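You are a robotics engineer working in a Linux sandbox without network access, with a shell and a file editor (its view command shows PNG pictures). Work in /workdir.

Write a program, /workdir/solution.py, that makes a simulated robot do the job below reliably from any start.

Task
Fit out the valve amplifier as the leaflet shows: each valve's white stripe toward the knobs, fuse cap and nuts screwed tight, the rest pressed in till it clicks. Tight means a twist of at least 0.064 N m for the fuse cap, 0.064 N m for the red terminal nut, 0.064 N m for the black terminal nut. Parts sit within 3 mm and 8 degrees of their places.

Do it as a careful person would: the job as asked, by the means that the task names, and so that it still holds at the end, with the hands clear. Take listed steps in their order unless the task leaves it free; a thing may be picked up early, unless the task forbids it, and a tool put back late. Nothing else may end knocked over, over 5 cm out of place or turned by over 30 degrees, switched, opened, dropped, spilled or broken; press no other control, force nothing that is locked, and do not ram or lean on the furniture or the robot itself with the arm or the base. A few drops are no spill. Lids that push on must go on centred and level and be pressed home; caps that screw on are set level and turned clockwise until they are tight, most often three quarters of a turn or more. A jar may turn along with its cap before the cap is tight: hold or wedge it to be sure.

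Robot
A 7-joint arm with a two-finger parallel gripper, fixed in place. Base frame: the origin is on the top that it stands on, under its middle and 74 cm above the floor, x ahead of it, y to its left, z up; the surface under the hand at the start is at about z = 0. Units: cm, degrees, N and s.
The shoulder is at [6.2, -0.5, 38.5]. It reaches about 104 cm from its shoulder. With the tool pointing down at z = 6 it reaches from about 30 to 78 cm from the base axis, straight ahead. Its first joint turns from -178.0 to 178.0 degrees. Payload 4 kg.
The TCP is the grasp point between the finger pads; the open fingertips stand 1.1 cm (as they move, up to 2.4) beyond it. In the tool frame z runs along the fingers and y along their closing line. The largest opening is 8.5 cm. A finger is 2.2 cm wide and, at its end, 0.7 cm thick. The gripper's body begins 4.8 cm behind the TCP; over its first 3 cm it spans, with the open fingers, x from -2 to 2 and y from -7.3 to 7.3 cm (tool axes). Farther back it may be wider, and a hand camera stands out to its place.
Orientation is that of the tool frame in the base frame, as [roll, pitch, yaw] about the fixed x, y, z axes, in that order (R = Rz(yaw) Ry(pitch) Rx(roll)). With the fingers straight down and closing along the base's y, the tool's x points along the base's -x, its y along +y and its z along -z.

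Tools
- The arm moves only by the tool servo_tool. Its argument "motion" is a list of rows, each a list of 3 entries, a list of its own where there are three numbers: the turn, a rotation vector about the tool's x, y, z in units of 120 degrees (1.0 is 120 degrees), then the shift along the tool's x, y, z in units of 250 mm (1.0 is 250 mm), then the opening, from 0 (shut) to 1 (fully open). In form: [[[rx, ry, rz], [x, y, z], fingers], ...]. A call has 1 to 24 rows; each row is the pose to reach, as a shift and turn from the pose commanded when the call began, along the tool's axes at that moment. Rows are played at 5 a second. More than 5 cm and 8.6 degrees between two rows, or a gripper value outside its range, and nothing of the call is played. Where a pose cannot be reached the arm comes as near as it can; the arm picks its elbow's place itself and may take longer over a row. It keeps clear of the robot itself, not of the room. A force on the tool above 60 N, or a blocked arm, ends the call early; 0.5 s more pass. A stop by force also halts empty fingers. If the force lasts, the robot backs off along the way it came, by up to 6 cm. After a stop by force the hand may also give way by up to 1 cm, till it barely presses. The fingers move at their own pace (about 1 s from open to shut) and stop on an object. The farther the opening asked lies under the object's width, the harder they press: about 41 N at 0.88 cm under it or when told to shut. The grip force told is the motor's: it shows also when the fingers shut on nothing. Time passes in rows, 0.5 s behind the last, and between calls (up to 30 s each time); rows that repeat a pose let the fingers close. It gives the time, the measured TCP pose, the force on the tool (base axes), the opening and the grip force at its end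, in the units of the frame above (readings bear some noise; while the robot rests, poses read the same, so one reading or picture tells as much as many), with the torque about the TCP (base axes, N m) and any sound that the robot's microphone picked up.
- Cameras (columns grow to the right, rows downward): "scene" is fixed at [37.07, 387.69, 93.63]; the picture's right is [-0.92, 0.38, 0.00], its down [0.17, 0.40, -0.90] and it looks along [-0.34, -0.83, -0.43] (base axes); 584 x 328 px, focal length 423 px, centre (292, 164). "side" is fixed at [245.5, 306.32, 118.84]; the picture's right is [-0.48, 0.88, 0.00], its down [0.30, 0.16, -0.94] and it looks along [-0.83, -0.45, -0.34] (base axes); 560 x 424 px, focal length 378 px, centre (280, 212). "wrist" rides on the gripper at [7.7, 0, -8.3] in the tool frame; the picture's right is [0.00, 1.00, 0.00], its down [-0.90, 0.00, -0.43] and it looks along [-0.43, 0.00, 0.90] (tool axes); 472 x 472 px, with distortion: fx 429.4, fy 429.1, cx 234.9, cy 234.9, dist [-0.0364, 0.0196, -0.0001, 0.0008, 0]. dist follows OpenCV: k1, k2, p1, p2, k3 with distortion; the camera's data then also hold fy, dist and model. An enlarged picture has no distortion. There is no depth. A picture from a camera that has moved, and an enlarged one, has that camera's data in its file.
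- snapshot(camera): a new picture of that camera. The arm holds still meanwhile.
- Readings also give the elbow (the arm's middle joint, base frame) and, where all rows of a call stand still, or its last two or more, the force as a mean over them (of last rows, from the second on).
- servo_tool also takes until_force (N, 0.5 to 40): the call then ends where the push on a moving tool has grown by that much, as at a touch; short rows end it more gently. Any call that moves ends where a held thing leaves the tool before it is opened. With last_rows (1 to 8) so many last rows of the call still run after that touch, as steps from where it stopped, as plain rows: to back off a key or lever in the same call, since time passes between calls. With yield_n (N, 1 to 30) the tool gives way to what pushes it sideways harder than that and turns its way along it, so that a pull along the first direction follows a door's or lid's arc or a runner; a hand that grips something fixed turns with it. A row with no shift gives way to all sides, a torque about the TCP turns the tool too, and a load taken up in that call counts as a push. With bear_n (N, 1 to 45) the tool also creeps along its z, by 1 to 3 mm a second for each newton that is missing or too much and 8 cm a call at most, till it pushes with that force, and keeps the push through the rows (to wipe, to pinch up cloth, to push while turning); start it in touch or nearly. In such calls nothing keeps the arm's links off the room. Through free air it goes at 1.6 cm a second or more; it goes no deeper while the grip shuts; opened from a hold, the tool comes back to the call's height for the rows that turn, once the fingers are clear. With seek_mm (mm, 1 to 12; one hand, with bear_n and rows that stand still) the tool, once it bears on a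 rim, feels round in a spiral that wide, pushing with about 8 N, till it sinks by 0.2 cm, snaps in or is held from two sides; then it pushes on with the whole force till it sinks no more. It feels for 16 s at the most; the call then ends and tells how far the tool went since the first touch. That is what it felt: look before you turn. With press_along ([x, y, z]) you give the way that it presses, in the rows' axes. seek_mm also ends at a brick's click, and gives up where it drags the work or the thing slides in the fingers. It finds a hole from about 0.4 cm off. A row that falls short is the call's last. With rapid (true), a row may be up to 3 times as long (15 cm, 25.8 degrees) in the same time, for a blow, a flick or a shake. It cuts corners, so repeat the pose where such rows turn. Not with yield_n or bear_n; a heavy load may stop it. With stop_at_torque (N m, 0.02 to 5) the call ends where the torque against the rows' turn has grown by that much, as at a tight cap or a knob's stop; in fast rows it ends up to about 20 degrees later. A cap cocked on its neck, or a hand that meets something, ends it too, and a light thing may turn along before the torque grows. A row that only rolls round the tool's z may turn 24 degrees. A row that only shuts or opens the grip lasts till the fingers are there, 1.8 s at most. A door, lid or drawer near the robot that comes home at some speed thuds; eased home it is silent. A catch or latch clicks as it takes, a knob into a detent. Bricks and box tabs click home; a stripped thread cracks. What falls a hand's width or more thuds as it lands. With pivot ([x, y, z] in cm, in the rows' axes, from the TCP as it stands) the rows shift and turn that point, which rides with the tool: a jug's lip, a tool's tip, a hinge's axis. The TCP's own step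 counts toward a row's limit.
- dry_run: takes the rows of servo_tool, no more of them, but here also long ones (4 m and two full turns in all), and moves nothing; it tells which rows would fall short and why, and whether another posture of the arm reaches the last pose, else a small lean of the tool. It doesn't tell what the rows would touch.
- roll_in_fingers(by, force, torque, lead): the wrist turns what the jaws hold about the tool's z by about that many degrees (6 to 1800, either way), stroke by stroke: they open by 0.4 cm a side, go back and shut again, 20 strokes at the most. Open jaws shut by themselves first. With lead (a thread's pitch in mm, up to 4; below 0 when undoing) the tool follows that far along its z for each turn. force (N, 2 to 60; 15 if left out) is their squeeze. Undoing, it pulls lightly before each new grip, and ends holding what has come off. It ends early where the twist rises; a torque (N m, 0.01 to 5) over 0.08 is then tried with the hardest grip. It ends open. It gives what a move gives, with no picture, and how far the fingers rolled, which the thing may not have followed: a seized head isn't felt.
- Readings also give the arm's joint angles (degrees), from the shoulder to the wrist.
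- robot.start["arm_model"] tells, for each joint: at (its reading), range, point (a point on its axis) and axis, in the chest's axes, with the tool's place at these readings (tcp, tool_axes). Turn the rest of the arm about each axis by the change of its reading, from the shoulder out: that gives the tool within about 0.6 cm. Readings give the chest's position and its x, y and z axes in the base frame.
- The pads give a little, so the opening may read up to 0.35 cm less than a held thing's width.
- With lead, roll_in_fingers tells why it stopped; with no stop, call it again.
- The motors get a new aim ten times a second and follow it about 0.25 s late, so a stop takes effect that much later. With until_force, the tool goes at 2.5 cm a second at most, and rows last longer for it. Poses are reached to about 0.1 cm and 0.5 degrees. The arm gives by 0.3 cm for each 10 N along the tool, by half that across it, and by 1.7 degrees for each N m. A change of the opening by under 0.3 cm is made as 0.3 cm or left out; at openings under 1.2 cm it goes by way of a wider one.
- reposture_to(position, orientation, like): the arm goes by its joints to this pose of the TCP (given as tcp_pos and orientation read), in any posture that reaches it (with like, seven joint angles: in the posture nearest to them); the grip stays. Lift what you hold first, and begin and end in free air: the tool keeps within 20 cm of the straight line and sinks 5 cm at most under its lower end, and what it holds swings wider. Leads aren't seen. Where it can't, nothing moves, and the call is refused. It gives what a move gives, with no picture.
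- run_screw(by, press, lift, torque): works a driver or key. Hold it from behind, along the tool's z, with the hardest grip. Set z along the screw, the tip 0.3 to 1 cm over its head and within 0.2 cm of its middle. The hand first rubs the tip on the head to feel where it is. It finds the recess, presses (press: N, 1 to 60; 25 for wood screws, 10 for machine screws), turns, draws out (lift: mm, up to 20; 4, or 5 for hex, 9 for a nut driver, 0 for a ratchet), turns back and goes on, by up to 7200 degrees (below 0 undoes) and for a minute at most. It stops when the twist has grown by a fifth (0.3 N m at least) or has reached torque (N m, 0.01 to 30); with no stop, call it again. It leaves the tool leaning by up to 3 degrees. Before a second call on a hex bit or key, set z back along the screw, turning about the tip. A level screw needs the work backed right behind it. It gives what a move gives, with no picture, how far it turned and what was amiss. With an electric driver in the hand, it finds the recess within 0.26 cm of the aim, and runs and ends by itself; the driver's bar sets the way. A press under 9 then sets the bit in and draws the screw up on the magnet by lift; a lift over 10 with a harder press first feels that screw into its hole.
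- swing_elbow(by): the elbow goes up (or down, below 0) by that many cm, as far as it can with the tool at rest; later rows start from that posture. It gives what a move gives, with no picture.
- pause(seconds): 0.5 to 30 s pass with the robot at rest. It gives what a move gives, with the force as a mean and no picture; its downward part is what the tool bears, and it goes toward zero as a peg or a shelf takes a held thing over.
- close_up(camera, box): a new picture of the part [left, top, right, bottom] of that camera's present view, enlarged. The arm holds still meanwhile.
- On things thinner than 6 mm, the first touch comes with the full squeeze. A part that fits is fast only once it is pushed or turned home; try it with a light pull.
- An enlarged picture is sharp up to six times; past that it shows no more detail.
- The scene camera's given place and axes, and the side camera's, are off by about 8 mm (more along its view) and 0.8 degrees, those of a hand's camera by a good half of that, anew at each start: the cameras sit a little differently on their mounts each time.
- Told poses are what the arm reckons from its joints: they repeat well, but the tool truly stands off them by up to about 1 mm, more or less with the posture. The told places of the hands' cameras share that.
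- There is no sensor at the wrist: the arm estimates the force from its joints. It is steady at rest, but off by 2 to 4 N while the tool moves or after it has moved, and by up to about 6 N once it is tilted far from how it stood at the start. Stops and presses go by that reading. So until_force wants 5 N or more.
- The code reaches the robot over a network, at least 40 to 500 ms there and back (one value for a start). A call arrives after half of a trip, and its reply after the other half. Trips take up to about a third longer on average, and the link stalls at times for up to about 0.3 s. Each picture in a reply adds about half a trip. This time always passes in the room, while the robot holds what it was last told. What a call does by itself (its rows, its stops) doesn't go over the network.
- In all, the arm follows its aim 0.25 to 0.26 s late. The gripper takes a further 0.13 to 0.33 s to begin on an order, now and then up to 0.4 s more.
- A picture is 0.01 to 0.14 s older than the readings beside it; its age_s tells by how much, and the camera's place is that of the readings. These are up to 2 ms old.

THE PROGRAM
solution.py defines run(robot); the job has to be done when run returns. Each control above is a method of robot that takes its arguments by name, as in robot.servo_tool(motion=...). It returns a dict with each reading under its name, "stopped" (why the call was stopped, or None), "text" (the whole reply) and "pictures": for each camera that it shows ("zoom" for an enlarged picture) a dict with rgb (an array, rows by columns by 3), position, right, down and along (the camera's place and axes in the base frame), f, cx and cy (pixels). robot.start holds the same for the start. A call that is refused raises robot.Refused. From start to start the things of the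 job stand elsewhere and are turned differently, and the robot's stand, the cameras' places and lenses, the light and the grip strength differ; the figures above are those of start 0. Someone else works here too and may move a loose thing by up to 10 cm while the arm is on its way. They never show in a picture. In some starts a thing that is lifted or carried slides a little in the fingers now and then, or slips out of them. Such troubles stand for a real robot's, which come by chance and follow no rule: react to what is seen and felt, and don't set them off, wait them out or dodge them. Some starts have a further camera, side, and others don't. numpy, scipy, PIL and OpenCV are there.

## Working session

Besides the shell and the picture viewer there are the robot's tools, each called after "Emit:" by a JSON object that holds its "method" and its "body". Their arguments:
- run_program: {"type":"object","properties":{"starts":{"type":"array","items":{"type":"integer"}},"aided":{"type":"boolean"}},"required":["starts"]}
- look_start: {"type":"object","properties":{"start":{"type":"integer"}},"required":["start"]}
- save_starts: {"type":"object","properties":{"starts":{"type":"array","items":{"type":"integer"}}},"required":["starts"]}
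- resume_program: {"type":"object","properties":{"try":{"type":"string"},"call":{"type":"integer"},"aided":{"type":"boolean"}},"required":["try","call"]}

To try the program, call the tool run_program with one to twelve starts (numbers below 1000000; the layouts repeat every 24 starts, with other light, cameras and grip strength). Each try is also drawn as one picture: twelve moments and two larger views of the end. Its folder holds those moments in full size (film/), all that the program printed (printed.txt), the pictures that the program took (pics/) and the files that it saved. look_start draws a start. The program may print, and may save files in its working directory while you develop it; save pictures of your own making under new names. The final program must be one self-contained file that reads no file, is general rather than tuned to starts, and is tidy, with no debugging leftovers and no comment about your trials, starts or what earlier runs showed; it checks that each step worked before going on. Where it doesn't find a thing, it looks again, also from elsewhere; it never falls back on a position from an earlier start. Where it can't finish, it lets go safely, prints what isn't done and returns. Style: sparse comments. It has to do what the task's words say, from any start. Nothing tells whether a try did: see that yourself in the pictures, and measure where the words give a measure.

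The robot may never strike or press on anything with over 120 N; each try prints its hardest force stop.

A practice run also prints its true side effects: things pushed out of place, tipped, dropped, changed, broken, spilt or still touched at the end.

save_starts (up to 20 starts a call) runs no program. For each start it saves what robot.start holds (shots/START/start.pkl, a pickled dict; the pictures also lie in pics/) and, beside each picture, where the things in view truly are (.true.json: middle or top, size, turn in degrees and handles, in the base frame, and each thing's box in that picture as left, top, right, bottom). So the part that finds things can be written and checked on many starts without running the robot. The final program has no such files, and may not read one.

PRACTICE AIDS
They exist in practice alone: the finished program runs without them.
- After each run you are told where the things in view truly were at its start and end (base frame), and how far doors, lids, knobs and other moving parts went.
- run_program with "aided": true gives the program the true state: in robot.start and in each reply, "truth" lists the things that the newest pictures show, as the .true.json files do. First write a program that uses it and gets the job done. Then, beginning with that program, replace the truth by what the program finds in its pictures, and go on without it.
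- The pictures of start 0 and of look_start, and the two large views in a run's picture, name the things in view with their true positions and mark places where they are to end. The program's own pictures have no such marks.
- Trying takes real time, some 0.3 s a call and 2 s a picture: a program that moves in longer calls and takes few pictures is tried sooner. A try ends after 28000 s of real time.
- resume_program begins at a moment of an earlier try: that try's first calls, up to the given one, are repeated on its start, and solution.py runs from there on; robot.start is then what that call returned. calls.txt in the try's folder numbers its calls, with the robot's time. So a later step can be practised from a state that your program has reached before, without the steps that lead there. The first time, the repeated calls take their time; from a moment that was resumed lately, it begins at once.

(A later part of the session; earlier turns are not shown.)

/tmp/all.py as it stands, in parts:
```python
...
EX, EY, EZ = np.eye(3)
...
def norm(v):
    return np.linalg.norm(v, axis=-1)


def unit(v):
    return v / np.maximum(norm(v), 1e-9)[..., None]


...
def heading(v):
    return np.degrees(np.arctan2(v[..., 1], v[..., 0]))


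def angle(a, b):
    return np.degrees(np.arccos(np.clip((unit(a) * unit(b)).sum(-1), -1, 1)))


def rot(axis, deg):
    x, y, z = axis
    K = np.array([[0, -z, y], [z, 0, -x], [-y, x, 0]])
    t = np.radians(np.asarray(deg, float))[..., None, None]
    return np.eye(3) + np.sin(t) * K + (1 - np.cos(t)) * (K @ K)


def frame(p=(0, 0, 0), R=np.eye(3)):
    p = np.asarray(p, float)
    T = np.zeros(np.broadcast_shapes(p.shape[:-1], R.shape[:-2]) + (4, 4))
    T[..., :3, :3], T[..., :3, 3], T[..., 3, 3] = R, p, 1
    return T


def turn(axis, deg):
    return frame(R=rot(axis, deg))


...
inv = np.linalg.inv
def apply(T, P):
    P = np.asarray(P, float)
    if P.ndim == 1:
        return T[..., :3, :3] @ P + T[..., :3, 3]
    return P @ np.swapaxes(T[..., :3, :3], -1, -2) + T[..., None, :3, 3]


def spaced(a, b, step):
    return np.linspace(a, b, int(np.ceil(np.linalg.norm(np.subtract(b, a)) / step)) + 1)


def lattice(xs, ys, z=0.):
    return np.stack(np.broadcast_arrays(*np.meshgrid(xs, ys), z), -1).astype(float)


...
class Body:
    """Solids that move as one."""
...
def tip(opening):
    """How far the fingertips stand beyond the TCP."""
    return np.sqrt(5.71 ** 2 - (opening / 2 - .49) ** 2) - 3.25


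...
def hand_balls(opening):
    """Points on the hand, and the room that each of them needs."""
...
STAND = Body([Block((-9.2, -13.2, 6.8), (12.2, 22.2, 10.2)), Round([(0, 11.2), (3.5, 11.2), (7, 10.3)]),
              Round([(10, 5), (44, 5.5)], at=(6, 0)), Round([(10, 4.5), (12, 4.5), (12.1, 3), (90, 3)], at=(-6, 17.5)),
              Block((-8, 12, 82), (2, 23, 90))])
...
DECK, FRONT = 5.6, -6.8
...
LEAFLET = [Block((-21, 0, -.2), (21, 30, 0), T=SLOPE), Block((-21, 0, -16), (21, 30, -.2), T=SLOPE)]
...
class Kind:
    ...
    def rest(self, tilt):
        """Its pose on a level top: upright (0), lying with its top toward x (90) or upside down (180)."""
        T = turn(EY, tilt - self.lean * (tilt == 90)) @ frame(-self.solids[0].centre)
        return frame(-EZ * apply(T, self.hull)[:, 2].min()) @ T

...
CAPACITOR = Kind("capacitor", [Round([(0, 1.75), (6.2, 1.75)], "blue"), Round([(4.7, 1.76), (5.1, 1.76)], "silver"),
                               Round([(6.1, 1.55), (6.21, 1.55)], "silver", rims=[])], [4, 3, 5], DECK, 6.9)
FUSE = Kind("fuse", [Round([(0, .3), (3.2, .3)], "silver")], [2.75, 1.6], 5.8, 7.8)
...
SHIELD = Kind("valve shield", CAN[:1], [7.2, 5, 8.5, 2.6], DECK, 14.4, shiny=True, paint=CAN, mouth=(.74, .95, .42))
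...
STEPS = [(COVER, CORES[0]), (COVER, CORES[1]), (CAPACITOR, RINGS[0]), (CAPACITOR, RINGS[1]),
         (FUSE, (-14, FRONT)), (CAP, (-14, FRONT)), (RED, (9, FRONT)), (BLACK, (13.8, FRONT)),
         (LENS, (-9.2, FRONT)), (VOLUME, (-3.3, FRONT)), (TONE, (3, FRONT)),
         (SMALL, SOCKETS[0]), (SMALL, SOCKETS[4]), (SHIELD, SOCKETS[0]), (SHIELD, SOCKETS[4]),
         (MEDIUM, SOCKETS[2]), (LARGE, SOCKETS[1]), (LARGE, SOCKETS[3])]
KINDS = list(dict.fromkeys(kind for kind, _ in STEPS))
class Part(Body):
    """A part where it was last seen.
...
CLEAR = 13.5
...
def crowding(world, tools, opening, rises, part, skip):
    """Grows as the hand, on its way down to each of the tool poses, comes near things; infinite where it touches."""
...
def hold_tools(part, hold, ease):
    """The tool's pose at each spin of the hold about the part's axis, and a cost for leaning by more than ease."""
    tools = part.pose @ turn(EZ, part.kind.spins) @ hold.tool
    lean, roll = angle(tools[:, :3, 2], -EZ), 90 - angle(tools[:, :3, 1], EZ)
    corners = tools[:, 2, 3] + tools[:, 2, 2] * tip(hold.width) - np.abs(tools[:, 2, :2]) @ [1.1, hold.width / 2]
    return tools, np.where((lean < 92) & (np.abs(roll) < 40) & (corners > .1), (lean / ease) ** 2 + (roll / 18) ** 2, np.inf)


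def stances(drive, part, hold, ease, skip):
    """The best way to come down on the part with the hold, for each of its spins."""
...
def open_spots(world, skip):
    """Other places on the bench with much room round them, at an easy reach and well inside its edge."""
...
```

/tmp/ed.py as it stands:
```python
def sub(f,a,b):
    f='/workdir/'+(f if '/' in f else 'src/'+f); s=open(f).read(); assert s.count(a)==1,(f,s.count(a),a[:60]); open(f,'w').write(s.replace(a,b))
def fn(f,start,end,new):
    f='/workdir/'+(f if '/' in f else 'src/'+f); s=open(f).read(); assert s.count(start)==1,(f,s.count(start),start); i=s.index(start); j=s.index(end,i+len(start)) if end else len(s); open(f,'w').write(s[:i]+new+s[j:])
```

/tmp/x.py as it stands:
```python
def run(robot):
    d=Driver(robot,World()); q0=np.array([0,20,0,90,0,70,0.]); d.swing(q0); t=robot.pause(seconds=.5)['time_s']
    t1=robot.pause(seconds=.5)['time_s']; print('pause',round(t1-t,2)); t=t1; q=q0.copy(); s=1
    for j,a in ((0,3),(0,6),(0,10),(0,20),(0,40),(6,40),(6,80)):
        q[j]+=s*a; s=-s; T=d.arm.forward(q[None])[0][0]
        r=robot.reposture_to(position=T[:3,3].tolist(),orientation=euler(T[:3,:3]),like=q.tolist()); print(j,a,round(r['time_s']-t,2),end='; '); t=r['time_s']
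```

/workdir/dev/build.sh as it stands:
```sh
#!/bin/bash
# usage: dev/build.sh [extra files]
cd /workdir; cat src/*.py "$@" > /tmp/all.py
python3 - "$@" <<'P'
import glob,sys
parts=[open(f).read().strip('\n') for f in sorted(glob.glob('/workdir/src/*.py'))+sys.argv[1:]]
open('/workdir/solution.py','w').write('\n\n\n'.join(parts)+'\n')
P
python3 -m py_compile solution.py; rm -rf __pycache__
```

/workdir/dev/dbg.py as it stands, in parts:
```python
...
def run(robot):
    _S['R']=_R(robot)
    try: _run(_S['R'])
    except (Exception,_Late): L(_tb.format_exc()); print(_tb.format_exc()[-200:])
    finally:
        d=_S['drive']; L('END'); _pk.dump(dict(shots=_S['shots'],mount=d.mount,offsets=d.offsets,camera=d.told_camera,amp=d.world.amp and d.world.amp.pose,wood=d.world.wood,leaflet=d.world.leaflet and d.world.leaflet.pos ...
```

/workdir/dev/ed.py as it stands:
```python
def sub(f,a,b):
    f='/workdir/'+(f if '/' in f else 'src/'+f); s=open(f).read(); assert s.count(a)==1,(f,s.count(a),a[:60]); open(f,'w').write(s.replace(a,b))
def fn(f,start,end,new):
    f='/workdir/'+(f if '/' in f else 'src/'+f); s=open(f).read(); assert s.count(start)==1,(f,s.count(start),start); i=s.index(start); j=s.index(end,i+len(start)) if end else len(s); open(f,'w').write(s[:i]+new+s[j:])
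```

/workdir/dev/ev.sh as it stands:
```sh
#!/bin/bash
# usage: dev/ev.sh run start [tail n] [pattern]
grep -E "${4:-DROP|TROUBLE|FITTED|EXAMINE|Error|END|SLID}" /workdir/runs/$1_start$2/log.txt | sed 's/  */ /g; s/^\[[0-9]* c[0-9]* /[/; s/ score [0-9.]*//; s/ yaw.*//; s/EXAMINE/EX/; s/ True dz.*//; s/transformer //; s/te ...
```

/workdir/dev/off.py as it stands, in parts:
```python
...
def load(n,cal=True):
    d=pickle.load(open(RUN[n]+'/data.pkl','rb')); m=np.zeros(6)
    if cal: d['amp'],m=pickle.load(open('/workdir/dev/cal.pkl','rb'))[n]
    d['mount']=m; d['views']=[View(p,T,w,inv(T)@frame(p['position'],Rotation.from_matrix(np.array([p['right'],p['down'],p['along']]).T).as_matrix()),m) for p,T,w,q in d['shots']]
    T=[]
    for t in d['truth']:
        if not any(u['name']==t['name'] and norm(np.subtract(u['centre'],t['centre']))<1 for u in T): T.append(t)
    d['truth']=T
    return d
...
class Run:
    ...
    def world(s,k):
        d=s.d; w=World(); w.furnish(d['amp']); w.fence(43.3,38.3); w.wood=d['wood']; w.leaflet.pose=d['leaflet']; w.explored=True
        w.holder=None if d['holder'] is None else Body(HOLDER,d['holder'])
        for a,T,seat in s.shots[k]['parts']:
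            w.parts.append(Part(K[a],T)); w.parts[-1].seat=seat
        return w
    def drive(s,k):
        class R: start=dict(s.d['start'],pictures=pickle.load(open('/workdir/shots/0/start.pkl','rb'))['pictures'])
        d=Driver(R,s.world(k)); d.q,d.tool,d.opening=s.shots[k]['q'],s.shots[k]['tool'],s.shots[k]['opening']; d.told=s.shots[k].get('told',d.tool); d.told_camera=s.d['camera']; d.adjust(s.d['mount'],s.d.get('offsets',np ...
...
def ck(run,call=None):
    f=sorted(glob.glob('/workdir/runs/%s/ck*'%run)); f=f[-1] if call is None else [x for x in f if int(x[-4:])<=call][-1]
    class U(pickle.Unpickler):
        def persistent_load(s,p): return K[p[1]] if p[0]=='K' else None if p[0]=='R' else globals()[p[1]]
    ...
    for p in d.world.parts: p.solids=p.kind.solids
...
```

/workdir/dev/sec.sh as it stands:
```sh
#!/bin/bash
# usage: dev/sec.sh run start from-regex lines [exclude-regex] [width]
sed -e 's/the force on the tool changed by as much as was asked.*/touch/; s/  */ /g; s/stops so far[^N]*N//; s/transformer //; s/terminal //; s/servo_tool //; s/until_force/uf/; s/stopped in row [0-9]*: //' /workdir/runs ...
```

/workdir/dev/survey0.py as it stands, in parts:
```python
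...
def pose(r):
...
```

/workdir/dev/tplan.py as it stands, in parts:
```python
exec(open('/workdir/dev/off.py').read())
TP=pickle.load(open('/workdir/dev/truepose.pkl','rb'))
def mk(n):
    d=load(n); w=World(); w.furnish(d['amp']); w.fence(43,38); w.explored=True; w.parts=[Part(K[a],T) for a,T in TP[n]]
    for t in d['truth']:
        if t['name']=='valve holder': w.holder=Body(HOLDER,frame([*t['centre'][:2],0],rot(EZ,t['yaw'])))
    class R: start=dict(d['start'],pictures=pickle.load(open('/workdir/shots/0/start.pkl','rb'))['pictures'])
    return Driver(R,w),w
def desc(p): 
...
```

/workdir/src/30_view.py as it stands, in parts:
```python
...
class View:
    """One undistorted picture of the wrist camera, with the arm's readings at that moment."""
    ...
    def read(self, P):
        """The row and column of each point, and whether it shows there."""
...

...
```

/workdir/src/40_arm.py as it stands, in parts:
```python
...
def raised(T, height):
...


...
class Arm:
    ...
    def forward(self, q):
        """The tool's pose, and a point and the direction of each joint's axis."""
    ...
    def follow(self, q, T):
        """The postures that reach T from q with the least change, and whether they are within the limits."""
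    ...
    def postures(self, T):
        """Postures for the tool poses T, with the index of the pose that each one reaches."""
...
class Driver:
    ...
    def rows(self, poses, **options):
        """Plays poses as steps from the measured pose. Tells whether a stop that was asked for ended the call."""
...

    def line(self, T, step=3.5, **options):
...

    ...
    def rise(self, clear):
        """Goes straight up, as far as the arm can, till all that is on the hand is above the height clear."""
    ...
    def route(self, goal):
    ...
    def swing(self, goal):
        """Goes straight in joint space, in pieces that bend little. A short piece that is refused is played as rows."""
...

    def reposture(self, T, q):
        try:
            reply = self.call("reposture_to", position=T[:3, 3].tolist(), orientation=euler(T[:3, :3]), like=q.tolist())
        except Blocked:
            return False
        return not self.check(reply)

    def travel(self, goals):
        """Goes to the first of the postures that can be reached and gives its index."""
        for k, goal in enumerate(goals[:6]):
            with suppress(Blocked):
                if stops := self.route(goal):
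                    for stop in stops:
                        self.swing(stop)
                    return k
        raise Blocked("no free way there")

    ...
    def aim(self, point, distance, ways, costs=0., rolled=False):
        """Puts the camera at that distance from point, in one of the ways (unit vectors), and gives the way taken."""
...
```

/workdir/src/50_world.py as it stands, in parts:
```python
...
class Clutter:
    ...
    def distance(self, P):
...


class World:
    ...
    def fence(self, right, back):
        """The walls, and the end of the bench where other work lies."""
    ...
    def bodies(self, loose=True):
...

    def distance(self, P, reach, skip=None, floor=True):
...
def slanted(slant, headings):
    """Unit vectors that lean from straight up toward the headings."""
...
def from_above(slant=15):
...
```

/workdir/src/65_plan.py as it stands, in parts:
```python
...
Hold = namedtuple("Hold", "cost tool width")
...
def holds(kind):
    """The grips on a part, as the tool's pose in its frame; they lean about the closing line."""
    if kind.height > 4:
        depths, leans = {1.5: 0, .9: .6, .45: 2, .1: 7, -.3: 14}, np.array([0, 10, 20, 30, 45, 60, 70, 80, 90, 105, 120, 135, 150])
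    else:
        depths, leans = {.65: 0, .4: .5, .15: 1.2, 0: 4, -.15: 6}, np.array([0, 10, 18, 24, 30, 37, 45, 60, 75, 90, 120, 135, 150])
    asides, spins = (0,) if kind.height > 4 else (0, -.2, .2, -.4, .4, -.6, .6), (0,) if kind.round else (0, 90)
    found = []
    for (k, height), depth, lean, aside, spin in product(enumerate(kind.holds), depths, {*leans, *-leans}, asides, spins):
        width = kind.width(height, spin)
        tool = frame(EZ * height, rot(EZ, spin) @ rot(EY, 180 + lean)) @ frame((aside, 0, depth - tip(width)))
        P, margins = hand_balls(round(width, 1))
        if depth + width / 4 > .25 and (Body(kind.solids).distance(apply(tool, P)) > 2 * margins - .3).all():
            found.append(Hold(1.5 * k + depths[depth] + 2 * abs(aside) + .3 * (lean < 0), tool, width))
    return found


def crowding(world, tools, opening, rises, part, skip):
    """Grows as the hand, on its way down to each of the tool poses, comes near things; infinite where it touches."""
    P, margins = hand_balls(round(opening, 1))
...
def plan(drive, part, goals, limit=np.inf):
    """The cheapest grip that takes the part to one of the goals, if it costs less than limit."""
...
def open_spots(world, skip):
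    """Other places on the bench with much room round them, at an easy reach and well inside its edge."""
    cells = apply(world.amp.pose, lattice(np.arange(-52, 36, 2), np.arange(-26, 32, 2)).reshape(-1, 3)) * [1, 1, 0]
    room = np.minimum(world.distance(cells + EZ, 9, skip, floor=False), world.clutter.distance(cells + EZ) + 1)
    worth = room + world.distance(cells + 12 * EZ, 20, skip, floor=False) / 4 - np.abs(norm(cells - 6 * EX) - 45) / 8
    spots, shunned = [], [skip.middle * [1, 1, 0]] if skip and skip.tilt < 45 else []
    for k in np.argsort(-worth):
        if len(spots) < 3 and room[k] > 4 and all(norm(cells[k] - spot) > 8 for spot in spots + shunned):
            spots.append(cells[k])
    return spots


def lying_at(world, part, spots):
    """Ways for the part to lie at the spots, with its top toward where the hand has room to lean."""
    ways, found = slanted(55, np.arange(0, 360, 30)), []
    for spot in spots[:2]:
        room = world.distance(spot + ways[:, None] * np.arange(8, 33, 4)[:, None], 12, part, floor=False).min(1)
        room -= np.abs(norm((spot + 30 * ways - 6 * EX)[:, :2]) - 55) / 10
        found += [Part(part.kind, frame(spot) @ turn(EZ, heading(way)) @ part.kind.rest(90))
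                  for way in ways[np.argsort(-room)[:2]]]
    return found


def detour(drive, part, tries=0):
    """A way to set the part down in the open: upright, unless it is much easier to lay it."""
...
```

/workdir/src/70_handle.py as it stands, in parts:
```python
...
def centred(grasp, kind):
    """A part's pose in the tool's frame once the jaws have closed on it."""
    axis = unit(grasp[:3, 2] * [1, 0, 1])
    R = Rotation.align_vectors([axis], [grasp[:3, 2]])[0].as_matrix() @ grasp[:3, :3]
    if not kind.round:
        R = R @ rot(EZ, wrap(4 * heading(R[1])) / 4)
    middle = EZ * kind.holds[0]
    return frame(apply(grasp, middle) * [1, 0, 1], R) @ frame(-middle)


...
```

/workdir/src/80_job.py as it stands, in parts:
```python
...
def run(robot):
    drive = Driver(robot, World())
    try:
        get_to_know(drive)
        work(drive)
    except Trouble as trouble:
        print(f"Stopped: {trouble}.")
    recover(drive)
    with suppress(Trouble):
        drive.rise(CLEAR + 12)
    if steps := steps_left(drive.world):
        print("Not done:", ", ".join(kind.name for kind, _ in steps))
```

```bash
cd /workdir && export OMP_NUM_THREADS=1 OPENBLAS_NUM_THREADS=1 && cat > /tmp/e.py <<'E'
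exec(open('/workdir/dev/ed.py').read())
sub('40_arm.py','''    def reposture(self, T, q):''','''    def glide(self, goal):
        """Goes the way of a swing, but gently, in rows; short swings keep the elbow on that way."""
        path = spaced(self.q, goal, .5)
        pace = np.maximum(norm(np.diff(self.arm.forward(path)[0][:, :3, 3], axis=0)) / 2, .5 / 7).cumsum()
        path = np.vstack([path[np.searchsorted(pace, np.arange(1, pace.max(initial=0)))], goal])
        while len(path):
            q, poses = self.q[None], []
            for stop, T in zip(path, self.arm.forward(path[:24])[0]):
                q, good = self.arm.follow(q, T)
                if not good[0] or np.abs(q - stop).max() > 6:
                    break
                poses.append(T)
            if poses:
                self.rows(self.tool @ inv(self.arm.forward(self.q[None])[0]) @ poses)
            done = max(len(poses), min(3, len(path)))
            self.swing(path[done - 1])
            path = path[done:]

    def reposture(self, T, q):''')
sub('40_arm.py','''                        self.swing(stop)
''','''                        (self.glide if self.held else self.swing)(stop)
''')
sub('65_plan.py','''            found.append(Hold(1.5 * k + depths[depth] + 2 * abs(aside) + .3 * (lean < 0), tool, width))
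''','''            found.append(Hold(1.5 * k + depths[depth] + 2 * abs(aside) + .3 * (lean < 0), tool, width))
    if kind.round and kind.height < 7:
        # From end to end, which serves to bring a lying part into the open.
        found += [Hold(12 + cost, frame(EZ * kind.height / 2, rot(EX, 90)) @ frame(EZ * (depth - tip(kind.height))), kind.height)
                  for depth, cost in depths.items() if depth + kind.radius / 2 > .1]
''')
sub('70_handle.py','''    axis = unit(grasp[:3, 2] * [1, 0, 1])
''','''    endwise = abs(grasp[1, 2]) > .8
    axis = unit(grasp[:3, 2] * ([0, 1, 0] if endwise else [1, 0, 1]))
''')
sub('70_handle.py','''    middle = EZ * kind.holds[0]
''','''    middle = EZ * (kind.height / 2 if endwise else kind.holds[0])
''')
fn('65_plan.py','''    cells = apply(world.amp.pose, lattice(np.arange(-52''','''    spots, shunned''','''    grid = lattice(np.arange(-52, 36, 2), np.arange(-26, 32, 2)).reshape(-1, 3)
    cells = apply(world.amp.pose, grid) * [1, 1, 0]
    room = np.minimum(world.distance(cells + EZ, 9, skip, floor=False), world.clutter.distance(cells + EZ) + 1)
    worth = room + world.distance(cells + 12 * EZ, 20, skip, floor=False) / 4 - np.abs(norm(cells - 6 * EX) - 45) / 8
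    worth += np.minimum(grid[:, 1] + 16, 0) / 5
''')
sub('dev/off.py',"    d['mount']=m; d['views']=[View(p,T,w,inv(T)@frame(p['position'],Rotation.from_matrix(np.array([p['right'],p['down'],p['along']]).T).as_matrix()),m) for p,T,w,q in d['shots']]\n","    d['mount']=m\n")
sub('dev/tplan.py','w.fence(43,38)','w.fence(43.3,38.3)')
E
python3 /tmp/e.py; cat > /tmp/a.py <<'E'
exec(open('/workdir/dev/tplan.py').read().split("if __name__")[0])
for r,kind in (('032_start75',FUSE),('032_start39',CAPACITOR),('032_start42',SHIELD)):
    d=ck(r); d.offsets=np.zeros(7); w=d.world; w.fence(43.3,38.3); w.leaflet=Body(LEAFLET,w.leaflet.pose); d.whim=0
    for p in [p for p in w.parts if p.kind is kind and not p.seat]:
        p.pose=raised(p.pose,-p.bottom)
        t=time.time(); way=detour(d,p); print(r,apply(inv(w.amp.pose),p.middle),p.pose[:3,2],desc(way),way and (way.hold.width,way.goal.tilt,apply(inv(w.amp.pose),way.goal.middle)),'%.0fs'%(time.time()-t))
        if way:
            d.opening=way.taking.opening; t=time.time(); print('  route',d.route(way.taking.posture) is not None,d.room(way.taking.posture[None]),d.room(d.q[None]),'%.0fs'%(time.time()-t))
E
python3 /tmp/a.py; dev/sec.sh 032 42 'c2[0-9]* p19[01]' 12
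```

```text
032_start75 [  1.6  -17.84   0.29] [ 0.3  -0.95  0.  ] none None 1s
032_start39 [40.44 17.8   1.76] [ 0.37 -0.93 -0.  ] 19.9 h3.7 lean33/14 o+0.6 (np.float64(3.5), np.float64(90.0), array([30.  , 10.  ,  1.76])) 5s
  route True [0.09] [2.] 0s
032_start42 [25.91 23.31  2.05] [ 0.8 -0.6  0. ] 8.4 h7.1 lean9/80 o+2.2 (np.float64(4.1), np.float64(0.0), array([-38. , -16. ,   4.9])) 4s
  route True [1.44] [2.] 0s
032_start42 [-26.14 -33.46   2.05] [-0.91 -0.41 -0.  ] 4.1 h6.8 lean60/29 o+2.2 (np.float64(4.1), np.float64(0.0), array([-26. , -18. ,   4.9])) 2s
  route True [2.] [2.] 3s
[c2104 p190] refit valve shield 0.5 share 0.96 err [ 0.03 0.07 -0.06] tilt 90.1 90 yaw -42.6 -66.0
[c2104 p190] refit valve shield 0.15 share 0.95 err [ 0.03 0.07 -0.06] tilt 90.0 90 yaw -65.9 -66.0
[c2104 p190] mouth valve shield [2.38 0. ] 1
[c2104 p190] refit valve shield 0.5 share 0.96 err [ 0.03 0.07 -0.06] tilt 90.1 90 yaw -42.6 -66.0
[c2104 p190] refit valve shield 0.15 share 0.95 err [ 0.03 0.07 -0.06] tilt 90.0 90 yaw -65.9 -66.0
[c2104 p190] EXAMINE valve shield [-2.48 40.16 2.06] score 1.23 err [ 0.03 0.07 -0.06] tilt 90.0 90 yaw -65.9 -66.0 False
[c2104 p190] plan 9.2 goal [30.59 0.83 5.6 ] 0 hold [-0.53 0. 7.73] lean 45/44 open 2.2 2.2
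[c2105 p190] TROUBLE no free way there
[c2106 p190] STEP valve shield (13.2, -0.4)
[c2111 p192] refit valve shield 0.5 share 0.94 err [ 0.02 0.06 -0.05] tilt 90.2 90 yaw -22.2 -66.0
[c2111 p192] refit valve shield 0.15 share 0.94 err [ 0.02 0.06 -0.05] tilt 90.0 90 yaw -65.7 -66.0
[c2111 p192] mouth valve shield [2.24 0. ] 1
```

```bash
cd /workdir && export OMP_NUM_THREADS=1 OPENBLAS_NUM_THREADS=1 && cat > /tmp/e.py <<'E'
exec(open('/workdir/dev/ed.py').read())
fn('65_plan.py','''@cache
def holds''','def crowding','''@cache
def holds(kind):
    """The grips on a part, as the tool's pose in its frame; they lean about the closing line."""
    if kind.height > 4:
        depths, asides = {1.5: 0, .9: .6, .45: 2, .1: 7, -.3: 14}, {0: 0}
        leans = np.array([0, 10, 20, 30, 45, 60, 70, 80, 90, 105, 120, 135, 150])
    else:
        depths, asides = {.65: 0, .4: .5, .15: 1.2, 0: 4, -.15: 6}, {0: 0, .2: .4, .4: .8, .6: 1.2, 1: 16}
        leans = np.array([0, 10, 18, 24, 30, 37, 45, 60, 75, 90, 120, 135, 150])
    across = [(1.5 * k + .3 * (lean < 0), frame(EZ * height, rot(EZ, spin) @ rot(EY, 180 + lean)), kind.width(height, spin))
              for (k, height), lean, spin in product(enumerate(kind.holds), {*leans, *-leans}, (0,) if kind.round else (0, 90))]
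    # A grip from end to end serves to bring a lying part into the open.
    endwise = [(12, frame(EZ * kind.height / 2, rot(EX, 90)), kind.height)] if kind.round and kind.height < 7 else []
    found = []
    for (cost, middle, width), depth, aside in product(across + endwise, depths, {*asides, *(-a for a in asides)}):
        tool = middle @ frame((aside, 0, depth - tip(width)))
        P, margins = hand_balls(round(width, 1))
        if depth + kind.radius / 2 > .25 and (Body(kind.solids).distance(apply(tool, P)) > 2 * margins - .3).all():
            found.append(Hold(cost + depths[depth] + asides[abs(aside)], tool, width))
    return found


''')
E
python3 /tmp/e.py; cat > /tmp/a.py <<'E'
exec(open('/workdir/dev/tplan.py').read().split("if __name__")[0])
print([len(holds(k)) for k in KINDS])
d=ck('032_start75'); d.offsets=np.zeros(7); w=d.world; w.fence(43.3,38.3); w.leaflet=Body(LEAFLET,w.leaflet.pose); d.whim=0
p=[p for p in w.parts if p.kind is FUSE][0]; P=raised(p.pose,-p.bottom)
for a in (0,30,60,90,120,150):
    p.pose=frame(p.middle)@turn(EZ,a)@frame(-p.middle)@P
    t=time.time(); way=detour(d,p); print(a,desc(way),way and (way.hold.width,way.goal.tilt),'%.0fs'%(time.time()-t))
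E
python3 /tmp/a.py
```

```text
[612, 376, 1377, 1170, 1170, 1170, 1170, 1170, 1170, 247, 432, 213, 209]
0 none None 1s
30 none None 2s
60 25.4 h2.3 lean29/29 o+2.2 (np.float64(0.6), np.float64(90.0)) 1s
90 26.1 h2.6 lean44/45 o+2.2 (np.float64(0.6), np.float64(0.0)) 2s
120 22.4 h2.6 lean44/45 o+2.2 (np.float64(0.6), np.float64(0.0)) 1s
150 none None 1s
```

```bash
cd /workdir && export OMP_NUM_THREADS=1 OPENBLAS_NUM_THREADS=1 && cat > /tmp/e.py <<'E'
exec(open('/workdir/dev/ed.py').read())
sub('65_plan.py','''    endwise = [(12, frame(EZ * kind.height / 2, rot(EX, 90)), kind.height)] if kind.round and kind.height < 7 else []
''','''    endwise = [(12, frame(EZ * kind.height / 2, rot(EX, a)), kind.height) for a in (90, -90) if kind.round and kind.height < 7]
''')
E
python3 /tmp/e.py; python3 /tmp/a.py; (time python3 dev/tplan.py 0 3 5 11 15 16) 2>&1 | cut -c1-200 | grep -v '^$\|user\|sys'
```

```text
[612, 381, 1404, 1215, 1215, 1215, 1215, 1215, 1215, 247, 432, 213, 209]
0 none None 2s
30 none None 2s
60 25.4 h2.3 lean29/29 o+2.2 (np.float64(0.6), np.float64(90.0)) 2s
90 26.1 h2.6 lean44/45 o+2.2 (np.float64(0.6), np.float64(0.0)) 2s
120 22.4 h2.6 lean44/45 o+2.2 (np.float64(0.6), np.float64(0.0)) 2s
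150 none None 2s
== 0
== 3
== 5
== 11
  capacitor 6s ['LAY none']
  small valve 3s ['via 21.7 h6.5 lean35/59 o+2.2', 'SEAT 1.1 h5.3 lean0/0 o+2.2']
== 15
== 16
real	5m31.501s
```

```bash
cd /workdir && export OMP_NUM_THREADS=1 OPENBLAS_NUM_THREADS=1 && cat > /tmp/a.py <<'E'
exec(open('/workdir/dev/tplan.py').read().split("if __name__")[0])
d=ck('032_start75'); d.offsets=np.zeros(7); w=d.world; w.fence(43.3,38.3); w.leaflet=Body(LEAFLET,w.leaflet.pose); d.whim=0
p=[p for p in w.parts if p.kind is FUSE][0]; p.pose=raised(p.pose,-p.bottom)
for h in holds(FUSE):
    if h.width>3:
        T,c=hold_tools(p,h,50); k=np.nonzero(c<np.inf)[0]
        if len(k): print(h.cost,h.tool[:3,3],angle(T[k,:3,2],-EZ).round(),crowding(w,T[k],h.width,[0],None,p).round(1),crowding(w,T[k],h.width+1.2,[0,1.5,3.5,6,9],p,p).round(1),[len(d.arm.postures(T[[j]])[0]) for j in k])
d,w=mk(11); A=inv(w.amp.pose); print(apply(A,w.leaflet.pose[:3,3]))
for p in w.parts:
    if apply(A,p.middle)[0]>15: print(p.kind.name,apply(A,p.middle).round(1),(A@p.pose)[:3,2])
E
python3 /tmp/a.py
```

```text
28 [1.  1.7 1.6] [90.] [inf] [inf] [24]
28 [-1.   1.7  1.6] [90.] [inf] [inf] [23]
28.5 [1.   1.95 1.6 ] [75. 90.] [inf inf] [inf inf] [24, 24]
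28.5 [-1.    1.95  1.6 ] [90.] [inf] [inf] [23]
13.2 [0.  2.2 1.6] [0.] [inf] [inf] [0]
13.6 [0.2 2.2 1.6] [0.] [inf] [inf] [0]
14.0 [0.4 2.2 1.6] [0.] [inf] [inf] [0]
14.399999999999999 [0.6 2.2 1.6] [0.] [inf] [inf] [0]
29.2 [1.  2.2 1.6] [ 0. 15. 30. 45. 60. 75. 90.] [inf inf inf inf inf inf inf] [inf inf inf inf inf inf inf] [0, 0, 0, 0, 24, 24, 24]
13.6 [-0.2  2.2  1.6] [0.] [inf] [inf] [0]
14.0 [-0.4  2.2  1.6] [0.] [inf] [inf] [0]
14.399999999999999 [-0.6  2.2  1.6] [0.] [inf] [inf] [0]
29.2 [-1.   2.2  1.6] [90. 75. 60. 45. 30. 15.  0.] [inf inf inf inf 1.5 inf inf] [inf inf inf inf inf inf inf] [24, 24, 29, 29, 29, 0, 0]
28 [ 1.  -1.7  1.6] [90.] [inf] [inf] [20]
28 [-1.  -1.7  1.6] [90.] [inf] [inf] [25]
28.5 [ 1.   -1.95  1.6 ] [90.] [inf] [inf] [20]
28.5 [-1.   -1.95  1.6 ] [90. 75.] [inf inf] [inf inf] [25, 25]
13.2 [ 0.  -2.2  1.6] [0.] [inf] [inf] [0]
13.6 [ 0.2 -2.2  1.6] [0.] [inf] [inf] [0]
14.0 [ 0.4 -2.2  1.6] [0.] [inf] [inf] [0]
14.399999999999999 [ 0.6 -2.2  1.6] [0.] [inf] [inf] [0]
29.2 [ 1.  -2.2  1.6] [90. 75. 60. 45. 30. 15.  0.] [inf inf inf inf inf inf inf] [inf inf inf inf inf inf inf] [20, 22, 28, 28, 28, 0, 0]
13.6 [-0.2 -2.2  1.6] [0.] [inf] [inf] [0]
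14.0 [-0.4 -2.2  1.6] [0.] [inf] [inf] [0]
14.399999999999999 [-0.6 -2.2  1.6] [0.] [inf] [inf] [0]
29.2 [-1.  -2.2  1.6] [90.  0. 15. 30. 45. 60. 75.] [inf inf inf inf inf inf inf] [inf inf inf inf inf inf inf] [25, 0, 0, 0, 0, 25, 25]
[-0.   27.35 -0.  ]
transformer cover [25.8  6.7  2.9] [-0.  0.  1.]
transformer cover [36.5 22.5  2.9] [-0.  0.  1.]
capacitor [ 30.6 -13.4   1.8] [ 0.02 -1.    0.  ]
capacitor [35.8 10.9  1.8] [ 0.98 -0.19  0.  ]
fuse cap [40.7  0.2  1.2] [-0.  0.  1.]
red terminal nut [26.  16.3  0.9] [-0.  0.  1.]
large knob [23.5 -5.7  0.9] [-0.  0.  1.]
small knob [15.9 13.8  0.9] [-0.  0.  1.]
```

```bash
cd /workdir && export OMP_NUM_THREADS=1 OPENBLAS_NUM_THREADS=1 && cat > /tmp/a.py <<'E'
exec(open('/workdir/dev/tplan.py').read().split("if __name__")[0])
d=ck('032_start75'); d.offsets=np.zeros(7); w=d.world; w.fence(43.3,38.3); w.leaflet=Body(LEAFLET,w.leaflet.pose); d.whim=0
p=[p for p in w.parts if p.kind is FUSE][0]; p.pose=raised(p.pose,-p.bottom)
for h in holds(FUSE):
    if h.width>3:
        T,c=hold_tools(p,h,50)
        for k in np.nonzero(c<np.inf)[0]:
            if crowding(w,T[[k]],h.width,[0],None,p)[0]<9:
                for op in (3.8,4.4):
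                    P,m=hand_balls(op); W=apply(raised(T[k],np.array([0,1.5,3.5,6,9])),P)
                    for b in w.bodies():
                        s=b.distance(W)-m
                        if s.min()<.2: i=np.unravel_index(s.argmin(),s.shape); print(op,getattr(b,'kind',b is STAND) ,s.min().round(2),i[0],P[i[1]],W[i])
d,w=mk(11); A=inv(w.amp.pose); p=[p for p in w.parts if p.kind is CAPACITOR][0]; print(p.middle,p.pose[:3,2],[apply(A,s).round() for s in open_spots(w,p)])
print(sorted((round(min(s.cost for s in stances(d,p,h,50,p)),1),h.cost) for h in holds(CAPACITOR) if hold_tools(p,h,50)[1].min()<99)[:5])
E
python3 /tmp/a.py
```

```text
3.8 True -0.31 3 [-1.1  -2.68  2.28] [11.99  5.05  7.28]
3.8 False 0.15 0 [ 9.7  1.3 -9.2] [27.58  5.75  5.83]
4.4 True -0.36 3 [-1.1  -2.98  2.2 ] [11.94  5.35  7.35]
4.4 False 0.15 0 [ 9.7  1.3 -9.2] [27.58  5.75  5.83]
[ 17.6 -11.5   1.8] [-1.   -0.02  0.  ] [array([-48.,  -2.,   0.]), array([-38., -26.,   0.]), array([-14., -24.,   0.])]
[(np.float64(0.9), np.float64(8.8)), (np.float64(0.9), np.float64(15.8)), (np.float64(1.0), np.float64(3.8)), (np.float64(1.0), np.float64(15.5)), (np.float64(1.1), np.float64(3.5))]
```

```bash
cd /workdir && export OMP_NUM_THREADS=1 OPENBLAS_NUM_THREADS=1 && cat > /tmp/e.py <<'E'
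exec(open('/workdir/dev/ed.py').read())
fn('65_plan.py','def lying_at',None,'''def lying_at(world, part, spots, count=2):
    """The best ways for the part to lie at each of the spots: with its top toward where the hand has room to lean."""
    ways, found = slanted(55, np.arange(0, 360, 30)), []
    for spot in spots:
        room = world.distance(spot + ways[:, None] * np.arange(8, 33, 4)[:, None], 12, part, floor=False).min(1)
        room -= np.abs(norm((spot + 30 * ways - 6 * EX)[:, :2]) - 55) / 10
        found += [Part(part.kind, frame(spot) @ turn(EZ, heading(way)) @ part.kind.rest(90))
                  for way in ways[np.argsort(-room)[:count]]]
    return found


def detour(drive, part, tries=0):
    """A way to set the part down in the open: upright, unless it is much easier to lay it."""
    spots = open_spots(drive.world, part)
    way = plan(drive, part, [Part(part.kind, frame(spot)) for spot in spots])
    if part.tilt > 45:
        way = plan(drive, part, lying_at(drive.world, part, spots), way.cost - 7 * (1 + tries) if way else np.inf) or way
        way = way or plan(drive, part, lying_at(drive.world, part, spots, 8))
    return way
''')
sub('65_plan.py','''- np.abs(norm(cells - 6 * EX) - 45) / 8
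''','''- ((norm(cells - 6 * EX) - 45) / 12) ** 2
''')
E
python3 /tmp/e.py; (V=1 python3 dev/tplan.py 11 | grep -v "\['SEAT [0-9]\.") 2>&1 | cut -c1-200; dev/build.sh dev/dbg.py
```

```text
== 11
  capacitor 4s ['LAY 3.2 h3.9 lean30/30 o+2.2', 'via 4.7 h4.0 lean30/59 o+2.2', 'SEAT 0.7 h3.5 lean0/0 o+2.2']
  capacitor 4s ['LAY 4.0 h4.0 lean14/14 o+2.2', 'via 4.1 h4.0 lean30/59 o+2.2', 'SEAT 1.2 h3.5 lean0/0 o+2.2']
  small valve 2s ['via 21.7 h6.5 lean35/59 o+2.2', 'SEAT 1.1 h5.3 lean0/0 o+2.2']
  small valve 1s ['via 5.2 h6.1 lean31/59 o+2.2', 'SEAT 0.9 h5.3 lean9/10 o+2.2']
  valve shield 22s ['LAY 2.6 h7.3 lean14/14 o+2.2', 'LAY 1.8 h7.2 lean14/14 o+2.2', 'LAY 1.8 h7.2 lean14/14 o+2.2']
  valve shield 1s ['via 3.7 h6.9 lean30/59 o+2.2', 'SEAT 1.8 h6.7 lean0/0 o+2.2']
  medium valve 1s ['via 3.1 h6.5 lean43/44 o+2.2', 'SEAT 0.6 h6.0 lean0/0 o+2.2']
  large valve 1s ['via 4.7 h2.5 lean25/59 o+2.2', 'SEAT 0.5 h7.0 lean0/0 o+2.2']
  large valve 1s ['via 3.5 h7.4 lean15/70 o+2.2', 'SEAT 1.0 h7.0 lean0/0 o+2.2']
```

```bash
cd /workdir && export OMP_NUM_THREADS=1 OPENBLAS_NUM_THREADS=1 && cat > /tmp/a.py <<'E'
exec(open('/workdir/dev/tplan.py').read().split("if __name__")[0])
d,w=mk(11); A=inv(w.amp.pose)
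for kind,at in STEPS[:13]:
    part=[p for p in w.parts if p.kind is kind and not p.seat][0]; part.pose=w.amp.pose@frame((*at,kind.home)); part.seat=at
print([(p.kind.name[:8],apply(A,p.middle)[:2].round().tolist()) for p in w.parts if not p.seat])
p=[p for p in w.parts if p.kind is SHIELD][0]
for _ in range(3):
    S=open_spots(w,p); u=plan(d,p,[Part(p.kind,frame(s)) for s in S]); way=detour(d,p)
    print(apply(A,p.middle).round(),(A@p.pose)[:3,2],[apply(A,s)[:2].round().tolist() for s in S],desc(u),'|',desc(way)); p.pose=way.goal.pose
print(apply(A,np.array([6,0,0.])))
E
python3 /tmp/a.py
```

```text
[('valve sh', [-26.0, 17.0]), ('valve sh', [-25.0, -9.0]), ('medium v', [-26.0, -22.0]), ('large va', [-42.0, 13.0]), ('large va', [-41.0, -14.0])]
[-26.  17.   2.] [ 0.14  0.99 -0.  ] [[30.0, 12.0], [32.0, 20.0], [28.0, 4.0]] none | 2.6 h7.3 lean14/14 o+2.2
[30. 12.  2.] [-0. -1.  0.] [[30.0, 12.0], [32.0, 20.0], [28.0, 4.0]] 9.0 h7.0 lean19/70 o+2.2 | 1.8 h7.2 lean14/14 o+2.2
[30. 12.  2.] [-0. -1.  0.] [[30.0, 12.0], [32.0, 20.0], [28.0, 4.0]] 9.0 h7.0 lean19/70 o+2.2 | 1.8 h7.2 lean14/14 o+2.2
[ 19.04 -25.02   0.03]
```

```bash
cd /workdir && export OMP_NUM_THREADS=1 OPENBLAS_NUM_THREADS=1 && cat > /tmp/e.py <<'E'
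exec(open('/workdir/dev/ed.py').read())
fn('65_plan.py','''    spots, shunned''','def lying_at','''    if skip and skip.tilt < 45:
        room[norm((cells - skip.middle)[:, :2]) < 8] = 0
    spots = []
    for k in np.argsort(-worth):
        if len(spots) < 4 and room[k] > 4 and all(norm(cells[k] - spot) > 15 for spot in spots):
            spots.append(cells[k])
    return spots


''')
E
python3 /tmp/e.py; python3 /tmp/a.py | tail -4; dev/build.sh dev/dbg.py
```

```text
[-26.  17.   2.] [ 0.14  0.99 -0.  ] [[30.0, 12.0], [32.0, 28.0], [-16.0, -20.0], [-38.0, -26.0]] 8.5 h5.0 lean17/80 o+2.2 | 8.5 h5.0 lean17/80 o+2.2
[-16. -20.   5.] [-0.  0.  1.] [[30.0, 12.0], [32.0, 28.0], [-38.0, -26.0], [30.0, -4.0]] 0.9 h6.7 lean0/0 o+2.2 | 0.9 h6.7 lean0/0 o+2.2
[30. 12.  5.] [-0.  0.  1.] [[32.0, 20.0], [28.0, 4.0], [-16.0, -20.0], [-38.0, -26.0]] 1.2 h6.7 lean0/0 o+2.2 | 1.2 h6.7 lean0/0 o+2.2
[ 19.04 -25.02   0.03]
```

```bash
cd /workdir && echo "LIMIT=330" > /tmp/x.py && dev/build.sh dev/dbg.py /tmp/x.py
```

```text
(no output)
```

Emit:
{"method": "run_program", "body": {"starts": [39], "aided": true}}

```text
start 39: the program ran to its end; ended at 543 s after 270 calls; force stops 0; side effects: none; picture: runs/038_start39/film.png
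truly, at the start (base frame, cm): fuse middle [50.6, 2.0, 1.6], turned -135.0 degrees; transformer cover middle [10.7, -45.4, 2.9], turned -136.0 degrees; small valve middle [47.7, 8.4, 1.4], turned -65.0 degrees; valve shield middle [51.0, 30.4, 2.1], turned 74.0 degrees; valve shield middle [31.0, 15.6, 2.1], turned 45.0 degrees; medium valve middle [72.9, 7.4, 1.8], turned -131.0 degrees; large valve middle [64.8, -6.3, 2.0], turned 174.0 degrees; large valve middle [70.7, -1.5, 2.0], turned -176.0 degrees; valve holder middle [58.0, 4.2, 0.8], turned -135.0 degrees; leaflet middle [49.4, -30.4, 13.3], turned -133.0 degrees; amplifier chassis middle [31.8, -12.0, 5.3], turned -135.0 degrees; thumb wheel middle [68.2, 14.5, 0.4], turned -135.0 degrees; thumb wheel middle [72.2, 12.7, 0.4], turned -126.0 degrees; tailpiece middle [74.4, 16.4, 0.6], turned -135.0 degrees; guitar bridge middle [78.4, 20.3, 0.7], turned -135.0 degrees
truly, at the end (base frame, cm): transformer cover middle [45.0, -7.6, 8.5], turned 45.0 degrees; transformer cover middle [27.4, -25.3, 8.5], turned -135.0 degrees; capacitor middle [38.9, 29.0, 3.1], turned -105.0 degrees; valve shield middle [51.0, 30.4, 2.1], turned 74.0 degrees; valve shield middle [31.0, 15.6, 2.1], turned 45.0 degrees; medium valve middle [72.9, 7.4, 1.8], turned -131.0 degrees; valve holder middle [58.0, 4.2, 0.8], turned -135.0 degrees; amplifier chassis middle [31.8, -12.0, 5.3], turned -135.0 degrees
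 File "solution.py", line 2260, in advance
    if _tm.time()-_S['t0']>globals().get('LIMIT',4200): raise _Late()
                                                        ^^^^^^^^^^^^^
<run_path>._Late
```

```bash
cd /workdir; grep KNOWN runs/038_start39/log.txt | cut -c1-160; dev/ev.sh 038 39 30; grep -c . runs/038_start39/calls.txt
```

```text
[88 c56 p26] KNOWN [ 0.21  0.24  0.86 -0.    0.21 -0.31] [-0.   -0.01  0.02 -0.1   0.14  0.16  0.01] [np.float64(43.2), np.float64(38.4)] [('fuse', [51.0, 2.0, 
[p28] EX cover [ 20.6 -36.7 2.9 ] tilt 0.0 0
[p33] FITTED cover
[p35] EX cover [ 11. -45.0 2.9 ] tilt 0.0 0
[p40] FITTED cover
[p42] EX capacitor [ 23.8 -47.0 1.7] tilt 90.0 90
[p47] EX capacitor [38.8 28.9 3.1] tilt 0.0 0
[p52] FITTED capacitor
[p54] EX capacitor [ 15.3 -53.3 1.7] tilt 90.0 90
[p57] END
270
```

```bash
cd /workdir && cat > /tmp/e.py <<'E'
exec(open('/workdir/dev/ed.py').read())
sub('80_job.py','''        drive.rise(CLEAR + 12)
''','''        drive.rise(CLEAR + 12)
        if drive.world.explored:
            drive.aim(drive.world.at(0, -3, DECK), 46, *from_above())
''')
sub('dev/dbg.py',"get('LIMIT',4200)","get('LIMIT',9000)")
sub('dev/dbg.py',"print(_tb.format_exc()[-200:])","print(_tb.format_exc()[-60:])")
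E
python3 /tmp/e.py; dev/build.sh dev/dbg.py; df -h /workdir | tail -1; free -m | head -2
```

```text
/dev/vda        252G  5.5G   76G   7% /
               total        used        free      shared  buff/cache   available
Mem:            3984         357        3466          13         402        3627
```

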